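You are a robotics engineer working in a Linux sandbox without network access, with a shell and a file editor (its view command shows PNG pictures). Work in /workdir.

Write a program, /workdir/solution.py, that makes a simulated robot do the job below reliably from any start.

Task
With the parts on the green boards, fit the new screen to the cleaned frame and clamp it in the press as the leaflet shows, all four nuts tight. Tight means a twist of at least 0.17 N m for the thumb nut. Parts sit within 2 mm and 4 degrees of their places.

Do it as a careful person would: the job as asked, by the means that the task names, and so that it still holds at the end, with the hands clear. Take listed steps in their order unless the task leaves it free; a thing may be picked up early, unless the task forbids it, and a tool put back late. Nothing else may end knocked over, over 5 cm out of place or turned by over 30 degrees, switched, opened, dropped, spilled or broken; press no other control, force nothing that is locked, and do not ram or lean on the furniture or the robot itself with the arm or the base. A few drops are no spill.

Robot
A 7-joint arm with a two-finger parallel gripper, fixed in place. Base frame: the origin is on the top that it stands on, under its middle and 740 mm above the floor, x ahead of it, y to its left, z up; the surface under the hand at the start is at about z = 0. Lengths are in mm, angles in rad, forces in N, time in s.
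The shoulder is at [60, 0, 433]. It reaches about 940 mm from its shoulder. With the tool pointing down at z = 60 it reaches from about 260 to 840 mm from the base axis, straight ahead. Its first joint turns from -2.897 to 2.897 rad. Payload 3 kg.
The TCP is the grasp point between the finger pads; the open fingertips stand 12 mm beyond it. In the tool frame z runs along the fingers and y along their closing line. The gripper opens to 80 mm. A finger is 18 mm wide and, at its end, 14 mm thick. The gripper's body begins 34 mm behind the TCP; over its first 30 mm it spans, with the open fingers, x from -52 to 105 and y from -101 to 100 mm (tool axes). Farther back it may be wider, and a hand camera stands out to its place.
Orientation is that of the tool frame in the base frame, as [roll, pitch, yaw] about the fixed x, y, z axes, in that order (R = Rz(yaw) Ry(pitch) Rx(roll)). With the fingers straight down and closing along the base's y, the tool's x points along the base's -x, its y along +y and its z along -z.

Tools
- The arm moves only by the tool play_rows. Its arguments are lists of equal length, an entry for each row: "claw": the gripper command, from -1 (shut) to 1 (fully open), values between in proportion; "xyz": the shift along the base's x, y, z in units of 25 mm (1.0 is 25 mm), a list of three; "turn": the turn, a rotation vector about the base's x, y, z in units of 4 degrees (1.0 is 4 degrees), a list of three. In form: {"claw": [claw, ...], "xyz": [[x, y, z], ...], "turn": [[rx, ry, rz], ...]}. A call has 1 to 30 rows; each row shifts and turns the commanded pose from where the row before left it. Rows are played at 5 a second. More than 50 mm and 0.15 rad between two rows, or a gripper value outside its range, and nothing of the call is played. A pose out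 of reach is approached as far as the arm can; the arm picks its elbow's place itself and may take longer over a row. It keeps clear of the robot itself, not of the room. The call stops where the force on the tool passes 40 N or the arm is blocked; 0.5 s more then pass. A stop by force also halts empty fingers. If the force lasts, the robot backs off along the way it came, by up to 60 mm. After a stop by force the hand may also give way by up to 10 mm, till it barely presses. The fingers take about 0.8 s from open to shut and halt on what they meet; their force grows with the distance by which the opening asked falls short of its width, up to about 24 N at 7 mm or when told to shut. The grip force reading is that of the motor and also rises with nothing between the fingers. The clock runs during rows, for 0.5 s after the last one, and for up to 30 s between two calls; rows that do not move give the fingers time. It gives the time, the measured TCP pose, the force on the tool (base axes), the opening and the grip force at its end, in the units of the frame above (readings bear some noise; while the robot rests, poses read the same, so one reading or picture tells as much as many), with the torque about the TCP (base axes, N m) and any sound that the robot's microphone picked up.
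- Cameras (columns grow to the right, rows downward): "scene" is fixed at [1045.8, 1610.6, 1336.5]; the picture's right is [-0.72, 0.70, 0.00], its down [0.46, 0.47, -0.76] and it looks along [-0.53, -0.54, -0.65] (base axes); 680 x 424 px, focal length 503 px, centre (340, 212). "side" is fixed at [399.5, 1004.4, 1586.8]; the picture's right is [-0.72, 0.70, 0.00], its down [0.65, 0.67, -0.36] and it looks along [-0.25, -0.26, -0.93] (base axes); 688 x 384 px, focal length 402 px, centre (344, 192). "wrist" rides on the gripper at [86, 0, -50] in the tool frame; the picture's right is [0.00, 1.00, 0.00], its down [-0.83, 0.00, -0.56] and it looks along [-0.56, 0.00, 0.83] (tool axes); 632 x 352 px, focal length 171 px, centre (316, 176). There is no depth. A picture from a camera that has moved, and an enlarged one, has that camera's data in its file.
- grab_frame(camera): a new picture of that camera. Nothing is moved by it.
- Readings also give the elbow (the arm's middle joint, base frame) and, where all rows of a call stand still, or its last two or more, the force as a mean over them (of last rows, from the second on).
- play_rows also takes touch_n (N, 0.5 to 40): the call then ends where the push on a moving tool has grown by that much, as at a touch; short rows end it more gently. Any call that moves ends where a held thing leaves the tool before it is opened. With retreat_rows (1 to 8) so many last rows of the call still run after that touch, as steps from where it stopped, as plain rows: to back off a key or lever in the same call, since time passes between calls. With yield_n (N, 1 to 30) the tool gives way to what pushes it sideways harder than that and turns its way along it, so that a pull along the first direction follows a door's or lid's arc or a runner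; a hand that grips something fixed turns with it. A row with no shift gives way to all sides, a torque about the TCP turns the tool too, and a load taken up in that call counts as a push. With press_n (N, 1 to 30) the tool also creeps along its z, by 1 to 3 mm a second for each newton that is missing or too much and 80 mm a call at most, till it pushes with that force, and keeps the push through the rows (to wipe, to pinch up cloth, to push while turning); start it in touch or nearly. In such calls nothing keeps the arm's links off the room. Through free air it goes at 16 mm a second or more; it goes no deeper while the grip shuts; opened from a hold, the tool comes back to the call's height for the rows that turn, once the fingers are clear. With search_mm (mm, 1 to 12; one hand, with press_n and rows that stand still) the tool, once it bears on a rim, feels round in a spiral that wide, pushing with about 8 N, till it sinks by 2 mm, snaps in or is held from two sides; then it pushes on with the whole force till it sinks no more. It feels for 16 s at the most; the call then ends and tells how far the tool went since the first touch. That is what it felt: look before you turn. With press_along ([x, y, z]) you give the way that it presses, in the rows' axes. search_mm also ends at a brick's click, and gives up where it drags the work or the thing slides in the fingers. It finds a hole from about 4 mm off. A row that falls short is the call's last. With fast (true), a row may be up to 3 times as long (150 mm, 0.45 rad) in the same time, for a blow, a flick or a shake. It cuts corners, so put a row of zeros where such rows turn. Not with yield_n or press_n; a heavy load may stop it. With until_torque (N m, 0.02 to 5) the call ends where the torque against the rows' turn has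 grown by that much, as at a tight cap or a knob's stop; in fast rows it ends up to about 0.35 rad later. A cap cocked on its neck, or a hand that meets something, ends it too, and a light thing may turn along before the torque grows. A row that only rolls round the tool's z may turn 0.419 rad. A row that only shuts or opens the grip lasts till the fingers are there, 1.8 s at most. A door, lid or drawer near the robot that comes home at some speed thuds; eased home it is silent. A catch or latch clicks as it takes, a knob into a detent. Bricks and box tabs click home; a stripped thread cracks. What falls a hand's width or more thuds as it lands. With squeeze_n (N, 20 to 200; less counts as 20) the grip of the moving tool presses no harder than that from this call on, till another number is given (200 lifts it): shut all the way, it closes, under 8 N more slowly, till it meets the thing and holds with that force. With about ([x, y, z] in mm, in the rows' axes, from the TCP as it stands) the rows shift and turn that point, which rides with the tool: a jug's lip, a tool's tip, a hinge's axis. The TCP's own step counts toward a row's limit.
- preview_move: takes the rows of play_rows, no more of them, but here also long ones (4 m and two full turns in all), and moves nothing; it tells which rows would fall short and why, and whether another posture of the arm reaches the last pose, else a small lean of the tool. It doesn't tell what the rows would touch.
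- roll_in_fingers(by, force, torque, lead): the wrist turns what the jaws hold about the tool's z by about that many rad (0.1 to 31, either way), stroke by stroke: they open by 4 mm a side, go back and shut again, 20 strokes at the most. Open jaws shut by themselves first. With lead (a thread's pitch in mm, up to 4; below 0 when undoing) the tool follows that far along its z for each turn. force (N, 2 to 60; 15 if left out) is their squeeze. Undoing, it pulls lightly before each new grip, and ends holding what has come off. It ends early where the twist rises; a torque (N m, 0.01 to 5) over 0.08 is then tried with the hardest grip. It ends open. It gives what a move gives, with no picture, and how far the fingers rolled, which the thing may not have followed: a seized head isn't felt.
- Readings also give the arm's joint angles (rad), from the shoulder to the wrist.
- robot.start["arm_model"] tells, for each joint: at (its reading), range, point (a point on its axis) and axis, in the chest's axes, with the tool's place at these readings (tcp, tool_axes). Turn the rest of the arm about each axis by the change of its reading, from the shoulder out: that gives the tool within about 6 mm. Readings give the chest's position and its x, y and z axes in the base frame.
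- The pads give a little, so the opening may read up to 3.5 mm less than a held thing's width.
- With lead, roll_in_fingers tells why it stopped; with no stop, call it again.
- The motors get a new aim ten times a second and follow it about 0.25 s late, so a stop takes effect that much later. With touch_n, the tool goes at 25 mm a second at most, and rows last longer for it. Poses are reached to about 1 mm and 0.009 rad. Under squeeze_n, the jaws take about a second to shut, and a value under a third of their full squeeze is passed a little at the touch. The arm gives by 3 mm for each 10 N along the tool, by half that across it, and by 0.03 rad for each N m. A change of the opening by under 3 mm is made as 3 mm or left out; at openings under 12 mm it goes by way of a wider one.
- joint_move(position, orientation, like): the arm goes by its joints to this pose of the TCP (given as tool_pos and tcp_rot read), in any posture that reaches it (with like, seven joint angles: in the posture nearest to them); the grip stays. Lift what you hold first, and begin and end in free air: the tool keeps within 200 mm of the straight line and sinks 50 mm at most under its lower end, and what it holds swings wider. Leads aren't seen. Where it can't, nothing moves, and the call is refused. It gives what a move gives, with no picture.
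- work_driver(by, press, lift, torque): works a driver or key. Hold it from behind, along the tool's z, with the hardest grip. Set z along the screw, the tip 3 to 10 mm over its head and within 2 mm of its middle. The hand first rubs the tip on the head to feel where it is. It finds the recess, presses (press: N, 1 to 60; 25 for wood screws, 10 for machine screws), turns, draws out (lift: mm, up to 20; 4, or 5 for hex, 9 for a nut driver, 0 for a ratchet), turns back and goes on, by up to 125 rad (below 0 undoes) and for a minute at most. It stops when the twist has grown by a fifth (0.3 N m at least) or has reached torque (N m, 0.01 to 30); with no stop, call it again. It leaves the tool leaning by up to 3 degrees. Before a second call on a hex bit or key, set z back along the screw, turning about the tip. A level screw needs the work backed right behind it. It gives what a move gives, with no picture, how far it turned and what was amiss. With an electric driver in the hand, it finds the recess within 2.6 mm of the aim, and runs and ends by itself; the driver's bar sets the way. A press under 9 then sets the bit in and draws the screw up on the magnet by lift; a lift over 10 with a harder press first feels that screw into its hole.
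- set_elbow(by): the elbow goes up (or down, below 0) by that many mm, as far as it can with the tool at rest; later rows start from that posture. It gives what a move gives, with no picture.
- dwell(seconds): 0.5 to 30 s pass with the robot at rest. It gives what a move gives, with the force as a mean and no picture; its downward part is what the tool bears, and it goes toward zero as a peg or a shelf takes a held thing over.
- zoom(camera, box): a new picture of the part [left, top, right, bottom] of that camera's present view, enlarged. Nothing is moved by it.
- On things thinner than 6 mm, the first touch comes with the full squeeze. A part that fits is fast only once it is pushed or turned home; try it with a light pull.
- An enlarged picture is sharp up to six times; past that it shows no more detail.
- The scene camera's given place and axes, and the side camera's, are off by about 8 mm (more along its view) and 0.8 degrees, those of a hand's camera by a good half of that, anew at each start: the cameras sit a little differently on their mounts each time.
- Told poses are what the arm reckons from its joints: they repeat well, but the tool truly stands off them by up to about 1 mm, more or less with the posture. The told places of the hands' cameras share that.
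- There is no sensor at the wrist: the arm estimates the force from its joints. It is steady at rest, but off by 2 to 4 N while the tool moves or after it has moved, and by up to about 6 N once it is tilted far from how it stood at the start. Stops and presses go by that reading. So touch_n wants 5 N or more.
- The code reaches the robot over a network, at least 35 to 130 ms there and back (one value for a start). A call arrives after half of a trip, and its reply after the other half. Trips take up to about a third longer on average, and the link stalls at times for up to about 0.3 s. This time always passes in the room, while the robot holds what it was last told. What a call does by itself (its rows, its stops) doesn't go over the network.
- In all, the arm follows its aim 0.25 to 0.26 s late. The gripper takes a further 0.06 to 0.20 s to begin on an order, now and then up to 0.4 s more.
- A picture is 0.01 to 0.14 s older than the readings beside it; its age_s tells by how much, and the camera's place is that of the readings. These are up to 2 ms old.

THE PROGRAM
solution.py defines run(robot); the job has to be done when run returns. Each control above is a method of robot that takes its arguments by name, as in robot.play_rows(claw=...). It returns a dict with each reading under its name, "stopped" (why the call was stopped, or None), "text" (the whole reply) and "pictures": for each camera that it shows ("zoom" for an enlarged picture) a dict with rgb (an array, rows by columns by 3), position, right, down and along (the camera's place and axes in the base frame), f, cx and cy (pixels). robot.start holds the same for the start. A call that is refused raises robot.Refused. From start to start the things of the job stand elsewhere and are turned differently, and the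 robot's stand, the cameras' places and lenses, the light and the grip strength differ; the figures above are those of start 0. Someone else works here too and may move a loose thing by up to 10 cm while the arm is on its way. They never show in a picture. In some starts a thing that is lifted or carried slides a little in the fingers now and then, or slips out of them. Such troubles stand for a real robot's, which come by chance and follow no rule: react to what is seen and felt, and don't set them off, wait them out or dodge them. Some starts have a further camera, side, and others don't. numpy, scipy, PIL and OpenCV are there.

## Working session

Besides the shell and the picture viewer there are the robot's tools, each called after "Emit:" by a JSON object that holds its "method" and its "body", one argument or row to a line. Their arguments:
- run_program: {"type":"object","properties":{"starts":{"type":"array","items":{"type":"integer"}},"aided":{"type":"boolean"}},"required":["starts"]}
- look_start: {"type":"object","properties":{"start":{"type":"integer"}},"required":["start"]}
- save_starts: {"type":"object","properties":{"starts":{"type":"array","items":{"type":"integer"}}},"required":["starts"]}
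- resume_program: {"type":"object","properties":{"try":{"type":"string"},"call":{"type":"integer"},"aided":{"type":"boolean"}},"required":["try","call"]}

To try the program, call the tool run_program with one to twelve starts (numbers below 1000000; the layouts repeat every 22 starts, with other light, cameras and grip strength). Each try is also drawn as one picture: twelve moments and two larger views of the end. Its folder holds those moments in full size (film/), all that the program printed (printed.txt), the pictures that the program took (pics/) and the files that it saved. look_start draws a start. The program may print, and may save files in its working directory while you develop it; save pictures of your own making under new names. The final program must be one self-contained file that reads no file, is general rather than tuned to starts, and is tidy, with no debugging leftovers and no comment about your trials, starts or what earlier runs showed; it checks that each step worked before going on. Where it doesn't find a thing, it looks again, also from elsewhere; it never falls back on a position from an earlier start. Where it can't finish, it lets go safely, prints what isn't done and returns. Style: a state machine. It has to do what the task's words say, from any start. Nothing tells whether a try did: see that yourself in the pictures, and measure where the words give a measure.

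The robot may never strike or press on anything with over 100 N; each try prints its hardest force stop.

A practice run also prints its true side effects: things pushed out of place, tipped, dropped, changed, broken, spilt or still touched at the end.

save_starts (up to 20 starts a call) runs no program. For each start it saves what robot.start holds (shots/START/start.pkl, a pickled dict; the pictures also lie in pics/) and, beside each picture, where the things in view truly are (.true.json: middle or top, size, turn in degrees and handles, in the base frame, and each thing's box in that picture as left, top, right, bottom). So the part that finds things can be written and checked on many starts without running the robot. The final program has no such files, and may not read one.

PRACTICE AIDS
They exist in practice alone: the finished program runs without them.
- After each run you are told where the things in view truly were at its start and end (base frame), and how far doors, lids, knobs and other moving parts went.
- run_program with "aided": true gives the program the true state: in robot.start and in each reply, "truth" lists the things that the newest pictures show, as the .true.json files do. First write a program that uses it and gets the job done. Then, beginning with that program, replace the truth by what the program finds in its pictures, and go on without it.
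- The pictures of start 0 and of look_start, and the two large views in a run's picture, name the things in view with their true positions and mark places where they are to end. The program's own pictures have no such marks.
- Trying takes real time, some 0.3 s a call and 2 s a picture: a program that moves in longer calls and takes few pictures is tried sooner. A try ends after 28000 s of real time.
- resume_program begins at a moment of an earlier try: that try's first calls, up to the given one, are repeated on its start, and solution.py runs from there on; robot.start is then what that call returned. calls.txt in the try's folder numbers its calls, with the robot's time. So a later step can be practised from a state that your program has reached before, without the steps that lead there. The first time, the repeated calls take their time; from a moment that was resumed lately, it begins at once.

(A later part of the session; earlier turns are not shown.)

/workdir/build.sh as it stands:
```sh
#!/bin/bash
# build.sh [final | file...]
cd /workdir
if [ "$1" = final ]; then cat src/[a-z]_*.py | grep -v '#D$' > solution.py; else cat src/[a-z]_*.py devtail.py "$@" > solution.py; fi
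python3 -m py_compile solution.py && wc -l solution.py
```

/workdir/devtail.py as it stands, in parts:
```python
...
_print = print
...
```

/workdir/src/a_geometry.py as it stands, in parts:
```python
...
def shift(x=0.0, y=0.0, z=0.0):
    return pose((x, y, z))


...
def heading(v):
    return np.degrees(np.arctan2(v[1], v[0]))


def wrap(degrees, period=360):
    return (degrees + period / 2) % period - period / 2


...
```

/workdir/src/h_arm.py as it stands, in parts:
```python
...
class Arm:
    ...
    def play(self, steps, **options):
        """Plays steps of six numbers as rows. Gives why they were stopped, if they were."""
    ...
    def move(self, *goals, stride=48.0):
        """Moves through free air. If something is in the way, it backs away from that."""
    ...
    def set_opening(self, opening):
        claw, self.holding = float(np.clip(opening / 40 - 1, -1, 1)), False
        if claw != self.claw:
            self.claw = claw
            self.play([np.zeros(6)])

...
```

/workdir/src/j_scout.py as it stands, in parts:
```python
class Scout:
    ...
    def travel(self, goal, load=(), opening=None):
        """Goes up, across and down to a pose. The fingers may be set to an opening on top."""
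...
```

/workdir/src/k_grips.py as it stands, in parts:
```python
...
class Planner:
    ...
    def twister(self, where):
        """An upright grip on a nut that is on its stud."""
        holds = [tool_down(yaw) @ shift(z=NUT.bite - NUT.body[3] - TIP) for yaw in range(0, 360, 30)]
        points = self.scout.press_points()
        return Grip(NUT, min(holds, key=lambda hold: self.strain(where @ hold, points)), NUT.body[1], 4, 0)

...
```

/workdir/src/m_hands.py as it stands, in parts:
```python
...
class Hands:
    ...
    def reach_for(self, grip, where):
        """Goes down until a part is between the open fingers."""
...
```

```bash
cd /workdir; cat src/a_geometry.py src/d_vision.py src/e_fitting.py
```

```text
import copy
import functools
import itertools

import cv2
import numpy as np
from scipy.sparse import coo_matrix
from scipy.sparse.csgraph import connected_components
from scipy.spatial import ConvexHull, cKDTree
from scipy.spatial.transform import Rotation

# ----------------------------------------------------------------------------------------------
# Geometry. Poses are 4 x 4 matrices, lengths are in mm.
# ----------------------------------------------------------------------------------------------

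X, Y, Z = np.eye(3)


def unit(v):
    v = np.asarray(v, float)
    return v / np.maximum(np.linalg.norm(v, axis=-1, keepdims=True), 1e-12)


def pose(position=(0, 0, 0), axes=np.eye(3)):
    result = np.eye(4)
    result[:3, :3], result[:3, 3] = axes, position
    return result


def shift(x=0.0, y=0.0, z=0.0):
    return pose((x, y, z))


def turn(axis, degrees):
    return pose(axes=Rotation.from_rotvec(unit(axis) * np.radians(degrees)).as_matrix())


def nudge(step):
    """The pose made of a shift step[:3] and a rotation vector step[3:]."""
    return pose(step[:3], Rotation.from_rotvec(step[3:]).as_matrix())


def inverse(p):
    return pose(-p[:3, :3].T @ p[:3, 3], p[:3, :3].T)


def place(p, points):
    return np.asarray(points, float) @ p[:3, :3].T + p[:3, 3]


def difference(goal, now):
    """The shift and the rotation vector, in base axes, that take one pose to another."""
    rotation = Rotation.from_matrix(goal[:3, :3] @ now[:3, :3].T).as_rotvec()
    return np.r_[goal[:3, 3] - now[:3, 3], rotation]


def moved(p, step):
    """A pose shifted and turned about its own origin by a step in base axes."""
    return pose(p[:3, 3] + step[:3], Rotation.from_rotvec(step[3:]).as_matrix() @ p[:3, :3])


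def angle(a, b):
    return np.degrees(np.arccos(np.clip(unit(a) @ unit(b), -1, 1)))


def heading(v):
    return np.degrees(np.arctan2(v[1], v[0]))


def wrap(degrees, period=360):
    return (degrees + period / 2) % period - period / 2


def upright(p):
    """A pose turned about its origin, by the shortest way, until its z points up."""
    axis = np.cross(p[:3, 2], Z) if p[2, 2] > -0.999 else p[:3, 1]
    return moved(p, np.r_[0, 0, 0, unit(axis) * np.radians(tilt(p))])


def tilt(p):
    return angle(p[:3, 2], Z)


def tool_down(yaw, pitch=0.0):
    """Fingers down and the camera looking along yaw; pitch lifts the camera's side."""
    return turn(Z, yaw) @ turn(Y, 180 + pitch)


def grid(xs, ys, z=0.0):
    points = np.full((len(ys), len(xs), 3), float(z))
    points[..., 0], points[..., 1] = xs, np.reshape(ys, (-1, 1))
    return points


# ----------------------------------------------------------------------------------------------
# Pictures: projection, colours, heights from several views, and the fitting of models.
# ----------------------------------------------------------------------------------------------

class Image:
    """The pixels of a picture, and the gains that balance its white."""

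    def __init__(self, rgb, white):
        self.rgb, self.white = np.asarray(rgb, "u1"), np.float32(white)

    def balanced(self):
        return cv2.transform(np.float32(self.rgb), np.diag(1 / self.white))

    @functools.lru_cache(maxsize=15)
    def blurred(self, level):
        return cv2.GaussianBlur(self.balanced(), (0, 0), 2 ** (level / 2))


class View:
    """A picture with the pose of the camera, and of the tool that carried it."""

    def __init__(self, picture, camera, tool, white):
        self.image = Image(picture["rgb"], white)
        self.size = np.array(self.image.rgb.shape[1::-1])
        self.f = picture["f"]
        self.centre = np.array([picture["cx"], picture["cy"]]) - 0.5
        self.camera, self.tool = camera, tool

    @property
    def eye(self):
        return self.camera[:3, 3]

    def within(self, frame):
        """The same picture, with its camera told in another frame."""
        other = copy.copy(self)
        other.camera = inverse(frame) @ self.camera
        return other

    def project(self, points):
        local = (points - self.eye) @ self.camera[:3, :3]
        return local[..., :2] / np.maximum(local[..., 2:], 1e-3) * self.f + self.centre

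    def rays(self, pixels):
        flat = (pixels - self.centre) / self.f
        return np.concatenate([flat, np.ones_like(flat[..., :1])], -1) @ self.camera[:3, :3].T

    def at_height(self, pixels, z):
        rays = self.rays(pixels)
        return self.eye + rays * ((z - self.eye[2]) / np.minimum(rays[..., 2], -1e-3))[..., None]

    def contains(self, pixels, margin=0):
        inside = (pixels >= margin) & (pixels <= self.size - 1 - margin)
        return inside[..., 0] & inside[..., 1]

    def scale(self, point):
        """Pixels to a millimetre at a point."""
        return self.f / max((point - self.eye) @ self.camera[:3, 2], 1.0)

    def sample(self, pixels, sigma=0.7):
        image = self.image.blurred(min(max(round(2 * np.log2(sigma)), -1), 7))
        return cv2.remap(image, pixels.astype("f4"), None, cv2.INTER_LINEAR, borderMode=cv2.BORDER_REPLICATE)

    def homography(self, z):
        """From a level plane at height z to the picture."""
        lens = np.array([[self.f, 0, self.centre[0]], [0, self.f, self.centre[1]], [0, 0, 1]])
        return lens @ self.camera[:3, :3].T @ np.c_[X, Y, z * Z - self.eye]


def likeness(image, colour):
    """How well, from 0 to 1, the pixels of a white-balanced picture pass for a colour."""
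    def above(values, low, high):
        return np.clip((values - low) / (high - low), 0, 1)

    hue, saturation, value = np.moveaxis(cv2.cvtColor(np.float32(image), cv2.COLOR_RGB2HSV), -1, 0)
    if colour in (DARK, GLASS, NOT_GLASS):
        dark = above(value, 120, 80) * above(saturation * value, 40, 25)
        glass = np.maximum(dark, above(abs(hue - 220), 35, 25) * above(saturation, 0.15, 0.25))
        return {DARK: dark, GLASS: glass, NOT_GLASS: 1 - glass}[colour]
    if colour == GREY:
        return above(saturation, 0.45, 0.3)
    if colour == PALE:
        return above(value, 55, 95) * above(saturation, 0.28, 0.18)
    middle, width = {YELLOW: (48, 11), ORANGE: (24, 7), RED: (0, 10), GREEN: (150, 18), BLUE: (210, 15)}[colour]
    vivid = above(saturation, 0.2, 0.3) if colour == GREEN else above(saturation, 0.28, 0.42)
    return above(abs(wrap(hue - middle)), width + 6, width) * vivid * above(value, 25, 45)


def white_of(picture):
    """The gains that turn the bench's white into a grey of 200."""
    pixels = picture["rgb"].reshape(-1, 3).astype(float)
    light = pixels.min(1)
    low, high = np.percentile(light, (85, 97))
    return np.median(pixels[(light >= low) & (light <= high)], 0) / 200


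def relief(views, heights, shrink):
    """Points on the edges that the views agree on, found by sweeping a level plane."""
    size = tuple(views[0].size // shrink)
    small = np.array([[1, 0, 0.5 - shrink / 2], [0, 1, 0.5 - shrink / 2], [0, 0, shrink]])
    details = []
    for view in views:
        image = np.log(cv2.resize(view.image.balanced(), size, interpolation=cv2.INTER_AREA) + 20)
        details.append(cv2.GaussianBlur(image, (0, 0), 0.7) - cv2.GaussianBlur(image, (0, 0), 1.6))

    def window(image):
        return cv2.blur(cv2.transform(image, np.ones((1, 3), "f4")), (5, 5))

    points = []
    for view, detail in zip(views, details):
        energy = window(detail * detail)
        sharp = cv2.transform(detail * detail, np.ones((1, 3), "f4"))
        floor = max(4 * np.median(sharp), 1e-4)
        rows, columns = np.nonzero((sharp > floor) & (energy > floor))
        gaps = [np.linalg.norm(other.eye - view.eye) for other in views]
        others = np.argsort(gaps)[1:6]
        score = np.empty((len(heights), len(rows)), "f4")
        for i, z in enumerate(heights):
            back, agreement = np.linalg.inv(small @ view.homography(z)), []
            for k in others:
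                warped = cv2.warpPerspective(details[k], small @ views[k].homography(z) @ back, size,
                                             flags=cv2.INTER_LINEAR | cv2.WARP_INVERSE_MAP)
                both = (energy + window(warped * warped))[rows, columns]
                agreement.append(2 * window(warped * detail)[rows, columns] / both)
            score[i] = np.sort(agreement, 0)[-2:].mean(0)
        best = score.argmax(0)
        apart = abs(np.arange(len(heights))[:, None] - best) > 3
        sure = (score.max(0) > 0.75) & (score.max(0) > np.where(apart, score, -1).max(0) + 0.15)
        sure &= best < len(heights) - 1
        pixels = (np.c_[columns, rows][sure] + 0.5) * shrink - 0.5
        points.append(view.at_height(pixels, heights[best[sure]]))
    return points


def shade(image):
    """The picture on a scale on which a shadow counts for less than a change of colour."""
    return np.log(image + 40) @ np.float32(2.5 * np.eye(3) - 0.5)


def match_edges(view, edges, reach):
    """Looks across each edge sample, reach mm either way, for an edge in the picture.

    Gives the samples that are in the picture, the normals of the planes through the eye that
    hold the edges found, and how clear those edges are (0 to 1).
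    """
    pixels = view.project(edges[:, POINT])
    inside = view.contains(pixels, 4)
    edges, pixels = edges[inside], pixels[inside]
    points = edges[:, POINT]
    if not len(points):
        return points, points, np.zeros(0)
    tangent = unit(view.project(points + 0.01 * edges[:, TANGENT]) - pixels)
    normal = tangent[:, ::-1] * (1, -1)
    outward = view.project(points + 0.01 * edges[:, OUTWARD]) - pixels
    normal *= np.where((outward * normal).sum(1) < 0, -1, 1)[:, None]
    span = max(reach * view.scale(points.mean(0)), 1.5)
    step = max(span / 10, 0.5)
    offsets = step * np.arange(-round(span / step) - 2, round(span / step) + 3)
    line = pixels[:, None] + offsets[:, None] * normal[:, None]
    left, middle, right = (view.sample(line + 2 * k * step * tangent[:, None], 0.8 * step) for k in (-1, 0, 1))
    profile = (left + middle + right) / 3
    slope = profile[:, :-2] - profile[:, 2:]
    steepness = np.linalg.norm(slope, axis=2) * np.where(edges[:, CONTRAST, None] * slope.sum(2) < 0, -1, 1)
    peak = steepness[:, 1:-1] >= np.maximum(np.maximum(steepness[:, :-2], steepness[:, 2:]), 0)
    strength = peak * np.linalg.norm(shade(profile[:, 1:-3]) - shade(profile[:, 3:-1]), axis=2)
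    rows, best = np.arange(len(points)), (np.sqrt(strength) * (1 - 0.6 * (offsets[2:-2] / span) ** 2)).argmax(1)
    before, top, after = (steepness[rows, best + i] for i in range(3))
    found = offsets[best + 2] + step * np.clip(0.5 * (before - after) / np.minimum(before - 2 * top + after, -1e-6), -1, 1)
    noise = 0.03 + np.linalg.norm(shade(left[rows, best + 2]) - shade(right[rows, best + 2]), axis=1) / 2
    clarity = strength[rows, best] ** 2 / (strength[rows, best] ** 2 + noise ** 2)
    depth = -((pixels - view.centre) * normal).sum(1) - found
    return points, unit(np.c_[normal, depth / view.f]) @ view.camera[:3, :3].T, clarity


def edge_equations(view, model, reach, boxes=()):
    """The model's edge samples, their planes, their distances from those, and weights."""
    points, planes, clarity = match_edges(view, model.seen_from(view.eye, boxes)[0], reach)
    errors = ((points - view.eye) * planes).sum(1)
    tolerance = max(reach / 2, 0.8 / view.scale(points.mean(0))) if len(points) else 1.0
    return points, planes, errors, clarity / (1 + (errors / tolerance) ** 2) ** 2


def lever(points, planes, about):
    """How the distances from the planes change with a step of the points about a place."""
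    return np.c_[planes, np.cross(points - about, planes)]


def fit(model, start, views, reaches, leeway=(30, 30, 30, 1, 1, 1), boxes=()):
    """Fits a model to pictures. Leeway is how far, in mm and rad, it is likely to be from start.

    Gives the pose and the share of its edges that the pictures bear out.
    """
    where, spring = start, np.diag(1 / np.array(leeway, float) ** 2)
    for reach in reaches:
        matrix, pull, weights = np.zeros((6, 6)), np.zeros(6), []
        placed = model.at(where)
        for view in views:
            points, planes, errors, weight = edge_equations(view, placed, reach, boxes)
            change = lever(points, planes, where[:3, 3])
            matrix += change.T @ (change * weight[:, None]) / reach ** 2
            pull -= change.T @ (weight * errors) / reach ** 2
            weights.extend(weight)
        damping = np.diag([0.1, 0.1, 0.1, 10, 10, 10])
        where = moved(where, np.linalg.solve(matrix + spring + damping, pull + spring @ difference(start, where)))
    return where, np.sum(weights) / max(len(weights), 10)


def feature_maps(view, points, step, colours):
    """Edge directions and colours of a picture, at a level grid of points."""
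    pixels = view.project(points)
    image = view.sample(pixels, 0.5 * step * view.scale(points.mean((0, 1))))
    shades, thirds = shade(image), np.full(3, 1 / 3, "f4")
    slope = (cv2.Sobel(shades, -1, 1, 0) + 1j * cv2.Sobel(shades, -1, 0, 1)) / 8
    either, signed = slope ** 2 @ thirds, slope @ thirds
    either, signed = either / (abs(either) + 0.03 ** 2), signed / (abs(signed) + 0.03)
    maps = [either.real, either.imag, signed.real, signed.imag] + [likeness(image, c) for c in colours]
    inside = view.contains(pixels)
    return [cv2.GaussianBlur(np.float32(m * inside), (0, 0), 0.7) for m in maps]


def search(model, views, frame, turns, spans, step, count=4):
    """The best poses of a model, with their scores, among the given turns and all shifts of up
    to spans along the axes of a frame whose z points to the cameras' side."""
    colours = np.unique(model.skin[model.skin[:, COLOUR] >= 0, COLOUR])
    nx, ny, nz = (int(np.ceil(span / step)) for span in spans)
    rim = int(1.3 * np.linalg.norm(model.edges[:, POINT], axis=1).max() / step) + 2
    cells = [step * np.arange(-n - rim, n + rim + 1) for n in (nx, ny)]
    heights = step * np.arange(-nz, nz + 1)
    windows = []
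    for view in views:
        maps = np.array([feature_maps(view, place(frame, grid(*cells, z)), step, colours) for z in heights])
        windows.append(np.lib.stride_tricks.sliding_window_view(maps, (2 * ny + 1, 2 * nx + 1), (2, 3)))
    results = []
    for turned in turns:
        placed, total = model.at(turned), 0
        for view, window in zip(views, windows):
            eye = place(inverse(frame), view.eye)

            def flat(points):
                return (eye + (points - eye) * eye[2] / (eye[2] - points[:, 2:]))[:, :2] / step

            edges, skin = (rows[::len(rows) // 70 + 1] for rows in placed.seen_from(eye))
            spots = flat(edges[:, POINT])
            normal = unit(flat(edges[:, POINT] + 0.01 * edges[:, TANGENT]) - spots) @ (-1j, 1)
            normal *= np.sign((((flat(edges[:, POINT] + 0.01 * edges[:, OUTWARD]) - spots) @ (1, 1j)) / normal).real)
            signed = edges[:, CONTRAST] != 0
            wanted = np.where(signed, -edges[:, CONTRAST] * normal, normal ** 2) / max(len(edges), 1)
            channels = np.r_[2 * signed, 2 * signed + 1, 4 + np.searchsorted(colours, skin[:, COLOUR])]
            weights = np.r_[wanted.real, wanted.imag, np.full(len(skin), 0.5 / max(len(skin), 1))]
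            columns, rows = np.clip(np.round(np.r_[spots, spots, flat(skin[:, POINT])]), -rim, rim).astype(int).T + rim
            total = total + np.einsum("s,hsyx->hyx", np.float32(weights), window[:, channels, rows, columns])
        k, j, i = np.unravel_index(total.argmax(), total.shape)
        results.append((total.max() / len(views), frame @ shift((i - nx) * step, (j - ny) * step, heights[k]) @ turned))
    best = []
    for score, where in sorted(results, key=lambda result: -result[0]):
        apart = (difference(where, other) for _, other in best)
        if len(best) < count and all(np.linalg.norm(d[:3]) > 4 * step or np.linalg.norm(d[3:]) > 0.35 for d in apart):
            best.append((score, where))
    return best
```

```bash
cd /workdir; ./S 032_start39 700 900 | head -80; echo; ./S 032_start31 1050 1300 | head -80
```

```text
 707 L59  check sleeve [ 0.3 -0.6  0.1  0.3 -0.1 -0.6] belief 0.46 T[,0.0,,0.1,-0.0] t0 y0
 707 L60  STEP 12 plate 
 714 L60  examine plate [  5.2 611.9  15.0] -> [  4.9 611.1  14.9] tilt 0 belief 0.66 T[0.1,0.9,1.1] t0 y0
 714 L61  plan plate cost 0.0 w 22 gap 4 [ 0.0 -0.0 11.2] lean 0 0
 720 L61    pre [0.3 0.1 0.0] belief 0.54 T[-0.2,,0.8,,1.1] t0 y0
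 724 L62    at [0.1 0.3 0.3] [-1.8 -0.3  0.3]
 725 L62    shut 21.0 [-0.1  0.4  0.2] [-2.0  0.0  1.2]
 730 L62    slide [ 0.3  0.1  0.4  0.4 -0.3  0.0] [62 62  8]
 730 L62    hand [-0.1  0.1 -0.3 -0.1 -0.2 -0.3] share 0.53 T[0.1,0.6,0.3] t0 y0
 737 L63    above [ 0.2 -0.0 18.7  0.5 -0.1 -0.0] least 0.0
 738 L63    down False [-0.3  0.5 -0.1 -0.1 -0.0  0.0] [-0.3 -0.9 -1.8]
 749 L63  check plate [-0.0  0.1  0.2 -0.3  0.2 -0.0] belief 0.51 T[,0.2,,0.2,-0.0] t0 y0
 749 L64  STEP 13 thumb nut 
 749 L64  leads thumb nut [1.39, 1.37, 1.37, 1.33, 1.14, 0.94, 0.38]
 756 L64  examine thumb nut [422.8 540.0   7.0] -> [423.1 539.6   7.8] tilt 0 belief 0.50 T[-0.1,,0.4,,0.2] t0 y0
 756 L65  plan thumb nut cost 0.1 w 24.5 gap 4 [-0.0 -0.0 10.5] lean 0 0
 762 L65    pre [-0.4  0.1 -0.0] belief 0.40 T[0.3,0.3,0.2] t0 y0
 764 L66    at [ 0.0 -0.5  0.1] [ 0.6  0.9 -0.1]
 765 L66    shut 22.4 [ 0.0 -0.4  0.0] [0.5 1.0 0.1]
 770 L66    slide [-0.1  0.1 -0.6  0.0 -0.4 -0.0] [39 32 38]
 770 L66    hand [ 0.0  0.1  0.1 -0.0 -0.0  0.0] share 0.45 T[,0.4,-0.3,-0.1] t0 y0
 772 L67    above [ 0.1  0.0 10.2 -0.1  0.1  0.1] least 7.0
 773 L67    down True [-0.4 -0.1  6.3 -0.0 -0.2  0.0] [-1.4 -2.8 -4.1]
 774 L67    roll [254.1 556.9  57.7] 35.8 ['fingers rolled: 18.675', 'strokes: 7']
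 775 L67    roll [254.2 556.6  54.2] 35.8 ['fingers rolled: 18.85', 'strokes: 7']
 776 L67    STOP roll_in_fingers the twist at the wrist rose to the torque asked for
 776 L67    roll [254.0 556.8  53.7] 35.8 ['fingers rolled: 0.384', 'strokes: 2', 'stopped: the twist at the wrist rose to the torque asked for']
 785 L67  check thumb nut [-0.1 -0.2 -0.3 -0.2 -0.3 -1.5] belief 0.44 T[,0.2,-0.0,-0.5] t0 y0
 785 L68  STEP 14 thumb nut 
 785 L68  leads thumb nut [1.37, 1.33, 1.14, 0.94, 0.38, 0.37, 0.36]
 794 L68  examine thumb nut [399.7 446.0   7.0] -> [400.1 446.1   8.0] tilt 0 belief 0.57 T[-0.1,-0.1,,0.0] t0 y0
 794 L69  plan thumb nut cost 0.1 w 24.5 gap 4 [-0.0  0.0 10.5] lean 0 0
 800 L69    pre [-0.5  0.3 -0.2] belief 0.38 T[,0.4,-0.4,,0.0] t0 y0
 805 L70    at [ 0.8  0.5 -0.2] [ 0.1 -0.7 -1.7]
 806 L70    shut 23.7 [ 0.8  0.4 -0.1] [ 0.1 -0.7 -1.9]
 811 L70    slide [-0.4  0.0  0.6 -0.1  1.0  0.0] [40 41 36]
 811 L70    hand [ 0.2  0.0  0.3 -0.0  0.5  0.0] share 0.49 T[,0.5,,0.1,-0.2] t1 y0
 814 L71    above [ 0.1  0.3 10.5 -0.0 -0.4  0.1] least 7.0
 815 L71    down False [ 0.1  0.1  6.6 -0.1  0.1  0.0] [ 0.2  1.7 -1.4]
 816 L71    roll [335.9 452.7  57.4] 37.8 ['fingers rolled: 18.675', 'strokes: 7']
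 817 L71    roll [335.9 452.9  54.6] 35.8 ['fingers rolled: 15.708', 'strokes: 6']
 818 L71    STOP roll_in_fingers the twist at the wrist rose to the torque asked for
 818 L71    roll [336.0 453.0  54.0] 36.0 ['fingers rolled: 3.211', 'strokes: 4', 'stopped: the twist at the wrist rose to the torque asked for']
 827 L71  check thumb nut [ 0.1  0.3  0.2 -0.2 -0.1  0.3] belief 0.42 T[,0.1,,0.5,-0.5] t0 y0
 827 L72  STEP 15 thumb nut 
 827 L72  leads thumb nut [1.33, 0.94, 0.38, 0.37, 0.36, 0.36, 0.34]
 834 L72  examine thumb nut [126.5 296.4   7.0] -> [125.1 296.4   8.2] tilt 0 belief 0.54 T[,0.9,,0.6,-0.2] t0 y0
 834 L73  plan thumb nut cost 0.8 w 24.5 gap 4 [ 0.0  0.0 10.5] lean 0 0
 839 L73    pre [ 0.4  0.6 -0.1] belief 0.38 T[,0.4,,0.0,-0.2] t0 y0
 842 L74    at [ 0.2 -0.0  0.2] [-1.2  0.9  0.0]
 843 L74    shut 23.0 [-0.2  0.3  0.2] [ 0.0  0.7 -0.2]
 846 L74  >> Trouble: a move fell short
 846 L74    in state insert
 850 L74  >> Trouble: a move fell short
 850 L74    in state set_aside
 852 L74  >> Trouble: a move fell short
 852 L74    in state put_aside
 854 L74  >> Trouble: a move fell short
 854 L74    in state put_aside
 856 L74  >> Trouble: a move fell short
 856 L74    in state put_aside
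 858 L74  >> Trouble: a move fell short
 858 L74    in state put_aside
 860 L74  >> Trouble: a move fell short
 860 L74    in state put_aside
 862 L74  >> Trouble: a move fell short
 862 L74    in state put_aside
 863 L74  >> Trouble: a move fell short
 863 L74    in state put_aside
 865 L74  >> Trouble: a move fell short
 865 L74    in state put_aside
 867 L74  >> Trouble: a move fell short
 867 L74    in state put_aside
 868 L74  >> Trouble: a move fell short
 868 L74    in state put_aside
 870 L74  >> Trouble: a move fell short
 870 L74    in state put_aside
 872 L74  >> Trouble: a move fell short
 872 L74    in state put_aside
 874 L74  >> Trouble: a move fell short

1050 L84    STOP roll_in_fingers the twist at the wrist rose to the torque asked for
1050 L84    roll [537.5 250.0  53.3] 35.7 ['fingers rolled: 3.211', 'strokes: 4', 'stopped: the twist at the wrist rose to the torque asked for']
1059 L84  check thumb nut [-0.4 -0.2  0.1 -0.2 -0.3 -1.7] belief 0.39 T[,0.3,-0.2,-0.7] t0 y0
1059 L85  STEP 14 thumb nut 
1059 L85  leads thumb nut [1.37, 1.35, 1.34, 1.34, 0.39, 0.39, 0.38]
1066 L85  examine thumb nut [448.9 215.1   8.2] -> [448.6 214.4   7.8] tilt 0 belief 0.53 T[,0.4,-0.4,,0.2] t0 y0
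1066 L86  plan thumb nut cost 0.4 w 24.5 gap 4 [ 0.0 -0.0 10.5] lean 0 0
1071 L86    pre [ 0.5 -0.0 -0.0] belief 0.23 T[-0.2,-0.3,,0.2] t0 y0
1076 L87    at [-1.0 -0.3  0.8] [ 2.1  1.6 -1.5]
1077 L87    shut 23.9 [-0.9 -0.4  0.9] [ 2.1  1.5 -1.5]
1082 L87    slide [-0.4 -0.0  0.5 -0.3 -0.1  0.1] [46 41 29]
1082 L87    hand [ 0.2 -0.0  0.3  0.1 -0.3 -0.0] share 0.48 T[-0.1,-0.6,-0.5] t0 y0
1085 L88    above [ 0.0 -0.1 10.4 -0.2  0.1 -0.2] least 7.0
1086 L88    down True [-0.2 -0.3  6.3 -0.3 -0.0 -0.2] [ 1.1  1.2 -2.2]
1087 L88    roll [522.5 118.5  56.9] 37.8 ['fingers rolled: 17.453', 'strokes: 7']
1088 L88    roll [522.5 118.6  52.9] 37.8 ['fingers rolled: 15.708', 'strokes: 6']
1089 L88    STOP roll_in_fingers the twist at the wrist rose to the torque asked for
1089 L88    roll [522.9 118.5  51.6] 36.1 ['fingers rolled: 4.782', 'strokes: 4', 'stopped: the twist at the wrist rose to the torque asked for']
1098 L88  check thumb nut [ 0.0 -0.3 -0.2  0.2  0.2 -0.2] belief 0.40 T[,0.9,-0.3,-0.7] t0 y0
1098 L89  STEP 15 thumb nut 
1098 L89  leads thumb nut [1.35, 1.34, 0.39, 0.39, 0.38, 0.37, 0.35]
1105 L89  examine thumb nut [343.6  84.8  12.9] -> [342.5  84.4  13.2] tilt 0 belief 0.47 T[,0.5,-0.4,-0.2] t0 y0
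1113 L90    unwound [ 0.1 -0.1  0.0  2.7  0.0  0.5  0.8]
1115 L90  examine thumb nut [342.5  84.4  13.2] -> [342.8  84.6  12.8] tilt 0 belief 0.43 T[,0.2,-0.6,,0.2] t0 y0
1115 L91  plan thumb nut cost 0.1 w 24.5 gap 4 [ 0.0 -0.0 10.5] lean 0 0
1121 L91    pre [-0.2 -0.1  0.2] belief 0.29 T[,0.4,-0.5,,0.2] t0 y0
1123 L92    at [ 0.1 -0.2  0.2] [ 0.9 -0.2 -2.5]
1124 L92    shut 23.9 [ 0.1 -0.2  0.2] [ 1.3 -0.6 -1.9]
1129 L92    slide [-0.2 -0.0  0.4  0.2  0.1 -0.0] [48 45 42]
1129 L92    hand [ 0.1 -0.0  0.1 -0.0 -0.2 -0.0] share 0.51 T[-0.2,-0.3,,0.1] t1 y0
1133 L93    above [ 0.2 -0.1 10.9  0.0  0.2 -0.0] least 7.0
1134 L93    down True [-0.5  0.1  6.3  0.0  0.2 -0.0] [ 2.5 -0.9 -0.1]
1135 L93    roll [464.3 176.4  57.6] 38.0 ['fingers rolled: 17.628', 'strokes: 7']
1136 L93    roll [464.5 177.0  54.8] 37.8 ['fingers rolled: 15.708', 'strokes: 6']
1137 L93    STOP roll_in_fingers the twist at the wrist rose to the torque asked for
1137 L93    roll [464.6 176.5  53.7] 35.9 ['fingers rolled: 4.904', 'strokes: 4', 'stopped: the twist at the wrist rose to the torque asked for']
1146 L93  check thumb nut [ 0.2 -0.3  0.7 -0.0  0.0  1.2] belief 0.43 T[,1.1,-0.3,-0.7] t0 y0
1146 L94  STEP 16 thumb nut 
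1146 L94  leads thumb nut [1.34, 0.39, 0.39, 0.38, 0.37, 0.35, 0.32]
1153 L94  examine thumb nut [664.9 139.1   8.2] -> [664.6 138.0   7.5] tilt 0 belief 0.46 T[0.4,0.0,0.5] t0 y0
1160 L95  examine thumb nut [664.6 138.0   7.5] -> [664.5 137.8   8.1] tilt 0 belief 0.47 T[,0.5,,0.2,-0.1] t0 y0
1160 L96  plan thumb nut cost 0.1 w 24.5 gap 4 [-0.0  0.0 10.5] lean 0 0
1165 L96    pre [-0.2  0.6 -0.1] belief 0.41 T[,0.6,-0.4,-0.1] t0 y0
1167 L97    at [-0.2 -0.1 -0.1] [ 0.1  1.4 -1.2]
1168 L97    shut 23.3 [-0.2 -0.1 -0.2] [ 0.2  1.5 -1.1]
1173 L97    slide [-0.2  0.0 -0.3 -0.1 -0.9 -0.0] [40 44 21]
1173 L97    hand [ 0.1 -0.0  0.2 -0.0 -0.5  0.0] share 0.49 T[-0.3,-0.4,-0.3] t1 y0
1180 L98    above [-0.1  0.2 10.8  0.2  0.3  0.1] least 7.0
1181 L98    down True [ 0.1 -0.2  6.1 -0.0 -0.2 -0.3] [-2.1 -2.2 -0.7]
1182 L98    roll [595.3 191.2  58.1] 36.8 ['fingers rolled: 17.802', 'strokes: 7']
1183 L98    roll [596.1 192.7  55.5] 35.7 ['fingers rolled: 15.708', 'strokes: 6']
1184 L98    STOP roll_in_fingers the twist at the wrist rose to the torque asked for
1184 L98    roll [595.4 191.9  54.2] 36.1 ['fingers rolled: 4.346', 'strokes: 4', 'stopped: the twist at the wrist rose to the torque asked for']
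1193 L98  check thumb nut [-0.3 -0.0 -0.4 -0.8 -0.5  0.3] belief 0.37 T[,0.1,-0.1,-0.7] t0 y0
1193 L99  STEP 17 thumb nut 
1198 L99    at [ 0.2 -0.1  0.0] [-0.1  0.5 -0.8]
1199 L99    roll [537.1 249.3  53.9] 37.2 ['fingers rolled: 2.845', 'strokes: 8']
1200 L99    STOP roll_in_fingers the arm has no room for the strokes
1200 L99    roll [536.9 249.1  53.6] 23.1 ['fingers rolled: 0.035', 'strokes: 5', 'stopped: the arm has no room for the strokes']
1201 L99    STOP roll_in_fingers the arm has no room for the strokes
1201 L99    roll [536.7 248.9  53.5] 22.9 ['fingers rolled: 0.035', 'strokes: 5', 'stopped: the arm has no room for the strokes']
1202 L99    STOP roll_in_fingers the arm has no room for the strokes
1202 L99    roll [536.4 248.7  53.1] 22.9 ['fingers rolled: 0.035', 'strokes: 5', 'stopped: the arm has no room for the strokes']
1203 L99    STOP roll_in_fingers the arm has no room for the strokes
1203 L99    roll [536.4 248.5  52.9] 22.9 ['fingers rolled: 0.035', 'strokes: 5', 'stopped: the arm has no room for the strokes']
1204 L99  >> Trouble: a move fell short
1204 L99    in state screw_down
1205 L99  >> Trouble: a move fell short
1205 L99    in state back_off
1206 L99  >> Trouble: a move fell short
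1206 L99    in state back_off
1207 L99  >> Trouble: a move fell short
1207 L99    in state back_off
1208 L99  >> Trouble: a move fell short
1208 L99    in state back_off
1209 L99  >> Trouble: a move fell short
1209 L99    in state back_off
1210 L99  >> Trouble: a move fell short
1210 L99    in state back_off
1211 L99  >> Trouble: a move fell short
```

```bash
cd /workdir; for s in 22 23 28 29 40; do echo == $s; ./S 032_start$s 0 9999 'roll' | W=220 cut -c1-220; done; cat calls.py
```

```text
== 22
 820 L70    roll [608.4 250.6  58.0] 38.4 ['fingers rolled: 17.628', 'strokes: 7']
 821 L70    roll [609.0 249.5  55.5] 38.4 ['fingers rolled: 15.708', 'strokes: 6']
 822 L70    STOP roll_in_fingers the twist at the wrist rose to the torque asked for
 822 L70    roll [608.7 249.6  55.0] 38.4 ['fingers rolled: 5.236', 'strokes: 4', 'stopped: the twist at the wrist rose to the torque asked for']
 906 L79    roll [593.9 118.8  58.5] 36.8 ['fingers rolled: 17.279', 'strokes: 7']
 907 L79    roll [593.5 118.0  55.5] 35.6 ['fingers rolled: 15.708', 'strokes: 6']
 908 L79    STOP roll_in_fingers the twist at the wrist rose to the torque asked for
 908 L79    roll [592.8 118.3  54.0] 36.0 ['fingers rolled: 5.253', 'strokes: 4', 'stopped: the twist at the wrist rose to the torque asked for']
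 944 L83    roll [535.4 176.2  58.9] 38.0 ['fingers rolled: 17.453', 'strokes: 7']
 945 L83    roll [535.9 176.4  56.4] 37.6 ['fingers rolled: 15.708', 'strokes: 6']
 946 L83    STOP roll_in_fingers the twist at the wrist rose to the torque asked for
 946 L83    roll [535.6 175.9  55.1] 36.0 ['fingers rolled: 5.358', 'strokes: 4', 'stopped: the twist at the wrist rose to the torque asked for']
1061 L93    roll [667.3 192.1  59.9] 37.6 ['fingers rolled: 17.104', 'strokes: 6']
1062 L93    roll [666.9 191.5  56.0] 35.6 ['fingers rolled: 18.85', 'strokes: 7']
1063 L93    STOP roll_in_fingers the twist at the wrist rose to the torque asked for
1063 L93    roll [667.5 191.4  55.9] 36.0 ['fingers rolled: 2.618', 'strokes: 3', 'stopped: the twist at the wrist rose to the torque asked for']
1079 L94    STOP roll_in_fingers the twist at the wrist rose to the torque asked for
1079 L94    roll [609.1 249.7  54.6] 36.8 ['fingers rolled: 3.979', 'strokes: 5', 'stopped: the twist at the wrist rose to the torque asked for']
1087 L94    roll [593.9 117.7  55.6] 36.8 ['fingers rolled: 12.392', 'strokes: 9']
1088 L94    STOP roll_in_fingers the twist at the wrist rose to the torque asked for
1088 L94    roll [593.4 117.9  55.4] 37.6 ['fingers rolled: 3.194', 'strokes: 4', 'stopped: the twist at the wrist rose to the torque asked for']
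1096 L94    STOP roll_in_fingers the twist at the wrist rose to the torque asked for
1096 L94    roll [534.9 175.3  54.4] 36.8 ['fingers rolled: 4.782', 'strokes: 6', 'stopped: the twist at the wrist rose to the torque asked for']
1104 L94    STOP roll_in_fingers the twist at the wrist rose to the torque asked for
1104 L94    roll [666.1 192.2  54.9] 36.8 ['fingers rolled: 0.855', 'strokes: 2', 'stopped: the twist at the wrist rose to the torque asked for']
== 23
 791 L70    roll [644.2 356.1  57.6] 38.3 ['fingers rolled: 17.628', 'strokes: 7']
 792 L70    roll [643.9 355.5  55.0] 38.3 ['fingers rolled: 15.708', 'strokes: 6']
 793 L70    STOP roll_in_fingers the twist at the wrist rose to the torque asked for
 793 L70    roll [643.6 355.8  53.7] 38.6 ['fingers rolled: 4.782', 'strokes: 5', 'stopped: the twist at the wrist rose to the torque asked for']
 841 L75    roll [628.2 224.3  57.0] 38.0 ['fingers rolled: 20.595', 'strokes: 7']
 842 L75    roll [628.0 224.3  54.0] 35.6 ['fingers rolled: 15.708', 'strokes: 6']
 843 L75    STOP roll_in_fingers the twist at the wrist rose to the torque asked for
 843 L75    roll [628.4 224.7  53.2] 35.6 ['fingers rolled: 1.763', 'strokes: 4', 'stopped: the twist at the wrist rose to the torque asked for']
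 876 L79    roll [571.1 284.0  56.4] 38.3 ['fingers rolled: 18.85', 'strokes: 7']
 877 L79    roll [570.4 282.3  52.7] 38.0 ['fingers rolled: 15.708', 'strokes: 6']
 878 L79    STOP roll_in_fingers the twist at the wrist rose to the torque asked for
 878 L79    roll [570.3 282.2  51.7] 38.3 ['fingers rolled: 4.328', 'strokes: 4', 'stopped: the twist at the wrist rose to the torque asked for']
 968 L87    roll [701.9 298.0  57.3] 37.0 ['fingers rolled: 17.977', 'strokes: 7']
 969 L87    roll [701.8 298.2  54.1] 35.6 ['fingers rolled: 15.708', 'strokes: 6']
 970 L87    STOP roll_in_fingers the twist at the wrist rose to the torque asked for
 970 L87    roll [702.1 298.4  54.0] 36.0 ['fingers rolled: 4.52', 'strokes: 4', 'stopped: the twist at the wrist rose to the torque asked for']
 989 L88    STOP roll_in_fingers the twist at the wrist rose to the torque asked for
 989 L88    roll [644.3 355.8  54.2] 38.3 ['fingers rolled: 1.745', 'strokes: 3', 'stopped: the twist at the wrist rose to the torque asked for']
1000 L88    roll [628.4 224.8  55.3] 38.3 ['fingers rolled: 13.683', 'strokes: 8']
1001 L88    STOP roll_in_fingers the twist at the wrist rose to the torque asked for
1001 L88    roll [628.4 224.8  55.3] 38.3 ['fingers rolled: 0.768', 'strokes: 2', 'stopped: the twist at the wrist rose to the torque asked for']
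1011 L88    STOP roll_in_fingers the twist at the wrist rose to the torque asked for
1011 L88    roll [570.6 282.4  54.4] 38.0 ['fingers rolled: 1.1', 'strokes: 3', 'stopped: the twist at the wrist rose to the torque asked for']
1020 L88    STOP roll_in_fingers the twist at the wrist rose to the torque asked for
1020 L88    roll [702.6 299.8  53.8] 38.3 ['fingers rolled: 0.768', 'strokes: 2', 'stopped: the twist at the wrist rose to the torque asked for']
== 28
 833 L69    roll [609.0 320.9  58.5] 35.9 ['stops so far: 3, the hardest at 40 N', 'fingers rolled: 16.93', 'strokes: 6']
 834 L69    roll [609.3 320.9  56.0] 35.9 ['stops so far: 3, the hardest at 40 N', 'fingers rolled: 15.708', 'strokes: 6']
 835 L69    STOP roll_in_fingers the twist at the wrist rose to the torque asked for
 835 L69    roll [609.3 320.6  55.4] 35.9 ['stops so far: 3, the hardest at 40 N', 'fingers rolled: 5.69', 'strokes: 4', 'stopped: the twist at the wrist rose t
 879 L73    roll [593.4 189.0  58.2] 35.9 ['stops so far: 3, the hardest at 40 N', 'fingers rolled: 17.279', 'strokes: 7']
 880 L73    roll [593.5 188.9  55.8] 35.9 ['stops so far: 3, the hardest at 40 N', 'fingers rolled: 15.708', 'strokes: 6']
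 881 L73    STOP roll_in_fingers the twist at the wrist rose to the torque asked for
 881 L73    roll [593.2 189.1  54.8] 35.9 ['stops so far: 3, the hardest at 40 N', 'fingers rolled: 5.236', 'strokes: 4', 'stopped: the twist at the wrist rose 
 915 L77    roll [535.4 246.9  58.2] 38.5 ['stops so far: 3, the hardest at 40 N', 'fingers rolled: 19.024', 'strokes: 7']
 916 L77    roll [535.7 247.5  56.5] 38.2 ['stops so far: 3, the hardest at 40 N', 'fingers rolled: 15.708', 'strokes: 6']
 917 L77    STOP roll_in_fingers the twist at the wrist rose to the torque asked for
 917 L77    roll [535.6 247.0  55.8] 38.2 ['stops so far: 3, the hardest at 40 N', 'fingers rolled: 5.498', 'strokes: 4', 'stopped: the twist at the wrist rose 
 993 L84    roll [667.1 262.9  59.2] 35.9 ['stops so far: 3, the hardest at 40 N', 'fingers rolled: 17.104', 'strokes: 6']
 994 L84    roll [667.0 262.6  56.9] 35.9 ['stops so far: 3, the hardest at 40 N', 'fingers rolled: 15.708', 'strokes: 6']
 995 L84    STOP roll_in_fingers the twist at the wrist rose to the torque asked for
 995 L84    roll [667.6 262.3  56.2] 36.1 ['stops so far: 3, the hardest at 40 N', 'fingers rolled: 5.236', 'strokes: 4', 'stopped: the twist at the wrist rose 
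1012 L85    STOP roll_in_fingers the twist at the wrist rose to the torque asked for
1012 L85    roll [609.4 319.9  57.5] 37.4 ['stops so far: 3, the hardest at 40 N', 'fingers rolled: 19.53', 'strokes: 8', 'stopped: the twist at the wrist rose 
1022 L85    STOP roll_in_fingers the twist at the wrist rose to the torque asked for
1022 L85    roll [593.4 188.8  54.8] 38.7 ['stops so far: 3, the hardest at 40 N', 'fingers rolled: 2.915', 'strokes: 5', 'stopped: the twist at the wrist rose 
1033 L85    roll [535.0 245.4  57.5] 37.4 ['stops so far: 3, the hardest at 40 N', 'fingers rolled: 15.376', 'strokes: 7']
1034 L85    roll [535.8 244.9  57.3] 36.9 ['stops so far: 3, the hardest at 40 N', 'fingers rolled: 15.708', 'strokes: 6']
1035 L85    STOP roll_in_fingers the twist at the wrist rose to the torque asked for
1035 L85    roll [535.3 247.2  57.6] 35.9 ['stops so far: 3, the hardest at 40 N', 'fingers rolled: 4.032', 'strokes: 10', 'stopped: the twist at the wrist rose
1045 L85    STOP roll_in_fingers the twist at the wrist rose to the torque asked for
1045 L85    roll [667.5 262.4  54.1] 38.5 ['stops so far: 3, the hardest at 40 N', 'fingers rolled: 10.245', 'strokes: 6', 'stopped: the twist at the wrist rose
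== 29
 925 L72    roll [573.0 355.4  56.9] 35.9 ['fingers rolled: 19.722', 'strokes: 7']
 926 L72    roll [573.1 355.4  54.2] 35.9 ['fingers rolled: 15.708', 'strokes: 6']
 927 L72    STOP roll_in_fingers the twist at the wrist rose to the torque asked for
 927 L72    roll [573.2 355.6  54.0] 35.6 ['fingers rolled: 2.618', 'strokes: 4', 'stopped: the twist at the wrist rose to the torque asked for']
 963 L76    roll [557.7 224.0  59.1] 38.5 ['fingers rolled: 19.373', 'strokes: 7']
 964 L76    roll [557.8 224.0  57.6] 38.1 ['fingers rolled: 15.708', 'strokes: 6']
 965 L76    STOP roll_in_fingers the twist at the wrist rose to the torque asked for
 965 L76    roll [557.8 224.2  57.2] 37.6 ['fingers rolled: 3.211', 'strokes: 4', 'stopped: the twist at the wrist rose to the torque asked for']
1002 L80    roll [499.6 281.5  58.7] 36.7 ['fingers rolled: 17.453', 'strokes: 7']
1003 L80    roll [499.6 281.9  55.2] 35.9 ['fingers rolled: 18.85', 'strokes: 7']
1004 L80    STOP roll_in_fingers the twist at the wrist rose to the torque asked for
1004 L80    roll [499.7 282.1  54.6] 35.6 ['fingers rolled: 1.763', 'strokes: 4', 'stopped: the twist at the wrist rose to the torque asked for']
1049 L84    roll [631.3 298.1  57.1] 36.7 ['fingers rolled: 19.199', 'strokes: 7']
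1050 L84    STOP roll_in_fingers the twist at the wrist rose to the torque asked for
1050 L84    roll [631.1 297.7  56.0] 35.6 ['fingers rolled: 18.256', 'strokes: 9', 'stopped: the twist at the wrist rose to the torque asked for']
1066 L85    STOP roll_in_fingers the twist at the wrist rose to the torque asked for
1066 L85    roll [572.8 355.4  55.2] 38.3 ['fingers rolled: 10.245', 'strokes: 6', 'stopped: the twist at the wrist rose to the torque asked for']
1074 L85    STOP roll_in_fingers the twist at the wrist rose to the torque asked for
1074 L85    roll [557.2 223.7  57.0] 36.7 ['fingers rolled: 7.4', 'strokes: 6', 'stopped: the twist at the wrist rose to the torque asked for']
1082 L85    roll [499.0 282.1  54.6] 38.1 ['fingers rolled: 9.756', 'strokes: 8']
1083 L85    STOP roll_in_fingers the twist at the wrist rose to the torque asked for
1083 L85    roll [499.6 282.0  54.0] 38.3 ['fingers rolled: 3.648', 'strokes: 4', 'stopped: the twist at the wrist rose to the torque asked for']
1095 L85    STOP roll_in_fingers the twist at the wrist rose to the torque asked for
1095 L85    roll [631.2 297.9  53.6] 36.7 ['fingers rolled: 0.192', 'strokes: 2', 'stopped: the twist at the wrist rose to the torque asked for']
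== 40
 770 L65    roll [573.4 285.4  58.6] 35.7 ['stops so far: 1, the hardest at 40 N', 'fingers rolled: 19.373', 'strokes: 7']
 771 L65    roll [573.4 285.3  55.0] 35.7 ['stops so far: 1, the hardest at 40 N', 'fingers rolled: 15.708', 'strokes: 6']
 772 L65    STOP roll_in_fingers the twist at the wrist rose to the torque asked for
 772 L65    roll [573.4 285.2  54.8] 36.0 ['stops so far: 1, the hardest at 40 N', 'fingers rolled: 2.601', 'strokes: 3', 'stopped: the twist at the wrist rose 
 806 L69    roll [557.9 153.6  59.0] 38.2 ['stops so far: 1, the hardest at 40 N', 'fingers rolled: 17.802', 'strokes: 7']
 807 L69    roll [558.0 153.6  57.8] 38.1 ['stops so far: 1, the hardest at 40 N', 'fingers rolled: 15.708', 'strokes: 6']
 808 L69    STOP roll_in_fingers the twist at the wrist rose to the torque asked for
 808 L69    roll [558.2 153.4  57.6] 37.6 ['stops so far: 1, the hardest at 40 N', 'fingers rolled: 5.096', 'strokes: 4', 'stopped: the twist at the wrist rose 
 849 L73    roll [499.9 211.7  57.8] 35.7 ['stops so far: 1, the hardest at 40 N', 'fingers rolled: 17.453', 'strokes: 7']
 850 L73    roll [500.1 211.6  55.7] 35.7 ['stops so far: 1, the hardest at 40 N', 'fingers rolled: 15.708', 'strokes: 6']
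 851 L73    STOP roll_in_fingers the twist at the wrist rose to the torque asked for
 851 L73    roll [500.1 211.6  54.5] 35.9 ['stops so far: 1, the hardest at 40 N', 'fingers rolled: 5.044', 'strokes: 4', 'stopped: the twist at the wrist rose 
 888 L77    roll [631.5 227.1  58.5] 37.6 ['stops so far: 1, the hardest at 40 N', 'fingers rolled: 20.246', 'strokes: 7']
 889 L77    roll [631.4 227.3  56.0] 35.7 ['stops so far: 1, the hardest at 40 N', 'fingers rolled: 15.708', 'strokes: 6']
 890 L77    STOP roll_in_fingers the twist at the wrist rose to the torque asked for
 890 L77    roll [631.7 227.3  55.5] 35.9 ['stops so far: 1, the hardest at 40 N', 'fingers rolled: 2.164', 'strokes: 3', 'stopped: the twist at the wrist rose 
 908 L78    STOP roll_in_fingers the twist at the wrist rose to the torque asked for
 908 L78    roll [573.2 284.9  55.1] 37.6 ['stops so far: 1, the hardest at 40 N', 'fingers rolled: 5.952', 'strokes: 7', 'stopped: the twist at the wrist rose 
 916 L78    STOP roll_in_fingers the twist at the wrist rose to the torque asked for
 916 L78    roll [558.2 153.8  53.9] 37.0 ['stops so far: 1, the hardest at 40 N', 'fingers rolled: 3.595', 'strokes: 5', 'stopped: the twist at the wrist rose 
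 928 L78    STOP roll_in_fingers the twist at the wrist rose to the torque asked for
 928 L78    roll [499.8 211.6  54.1] 37.6 ['stops so far: 1, the hardest at 40 N', 'fingers rolled: 3.473', 'strokes: 3', 'stopped: the twist at the wrist rose 
 937 L78    STOP roll_in_fingers the twist at the wrist rose to the torque asked for
 937 L78    roll [631.6 227.4  54.1] 36.8 ['stops so far: 1, the hardest at 40 N', 'fingers rolled: 3.316', 'strokes: 6', 'stopped: the twist at the wrist rose 
import pickle,sys
C=pickle.load(open(f'/workdir/runs/{sys.argv[1]}/log.pkl','rb'))['calls']
a=int(sys.argv[2]); b=int(sys.argv[3]) if len(sys.argv)>3 else None
for c in (C[a:b] if a<0 else [c for c in C if a<=c[0]<=(b or a)]): print(c[0],c[1],c[2] if c[1]!='zoom' else '',c[3],' | '.join(l.replace('joint angles','q').replace('tool_pos','p').replace('tcp_rot','r').replace('ft_force','F') for l in c[4].split('\n') if not l.startswith(('chest','elbow','joints allow','ft_torque','stops so')))[:420] if c[1]!='zoom' else '')
```

```bash
cd /workdir; cat > exp.py <<'E'
RESUME = ("032_start31", 1193)
def first(job):
    arm = job.arm; np.set_printoptions(precision=2)
    def yaws(): 
        arm.robot.grab_frame(camera='wrist'); return [(round(t['yaw'], 1), round(t['centre'][2], 2)) for t in NOW if t['name'] == 'thumb nut']
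    def go():
        for k, (part, seat) in enumerate(job.scout.fitted[-4:] * 2):
            grip = job.planner.twister(seat)
            job.scout.travel(seat @ grip.hold @ shift(z=-25), opening=grip.width + 2 * grip.gap)
            job.hands.reach_for(grip, seat)
            _print(k, 'before', yaws(), arm.reply['ft_torque'], arm.joints)
            arm.set_opening(0); _print(' shut', arm.opening, arm.reply['finger_force'], arm.reply['ft_torque'], arm.force)
            y0 = heading(arm.tool[:3, 0])
            if k in (0, 1):
                for i in range(12):
                    arm.play([np.r_[0, 0, 0, 0, 0, -np.radians(1)]] * 2); _print('  ', round(wrap(heading(arm.tool[:3, 0]) - y0), 1), arm.reply['ft_torque'], arm.force)
                    if abs(arm.reply['ft_torque'][2]) > 0.33: break
            else:
                r = (0.5, 1, 2)[k % 3]
                st = arm.play([np.r_[0, 0, 0, 0, 0, -np.radians(r)]] * 30, until_torque=0.25); _print('  ut', r, round(wrap(heading(arm.tool[:3, 0]) - y0), 1), arm.reply['ft_torque'], arm.force, st)
            _print(' after', yaws())
            arm.set_opening(34); arm.move(arm.tool @ shift(z=-15), stride=8)
    return go
E
./build.sh exp.py
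```

```text
2461 solution.py
```

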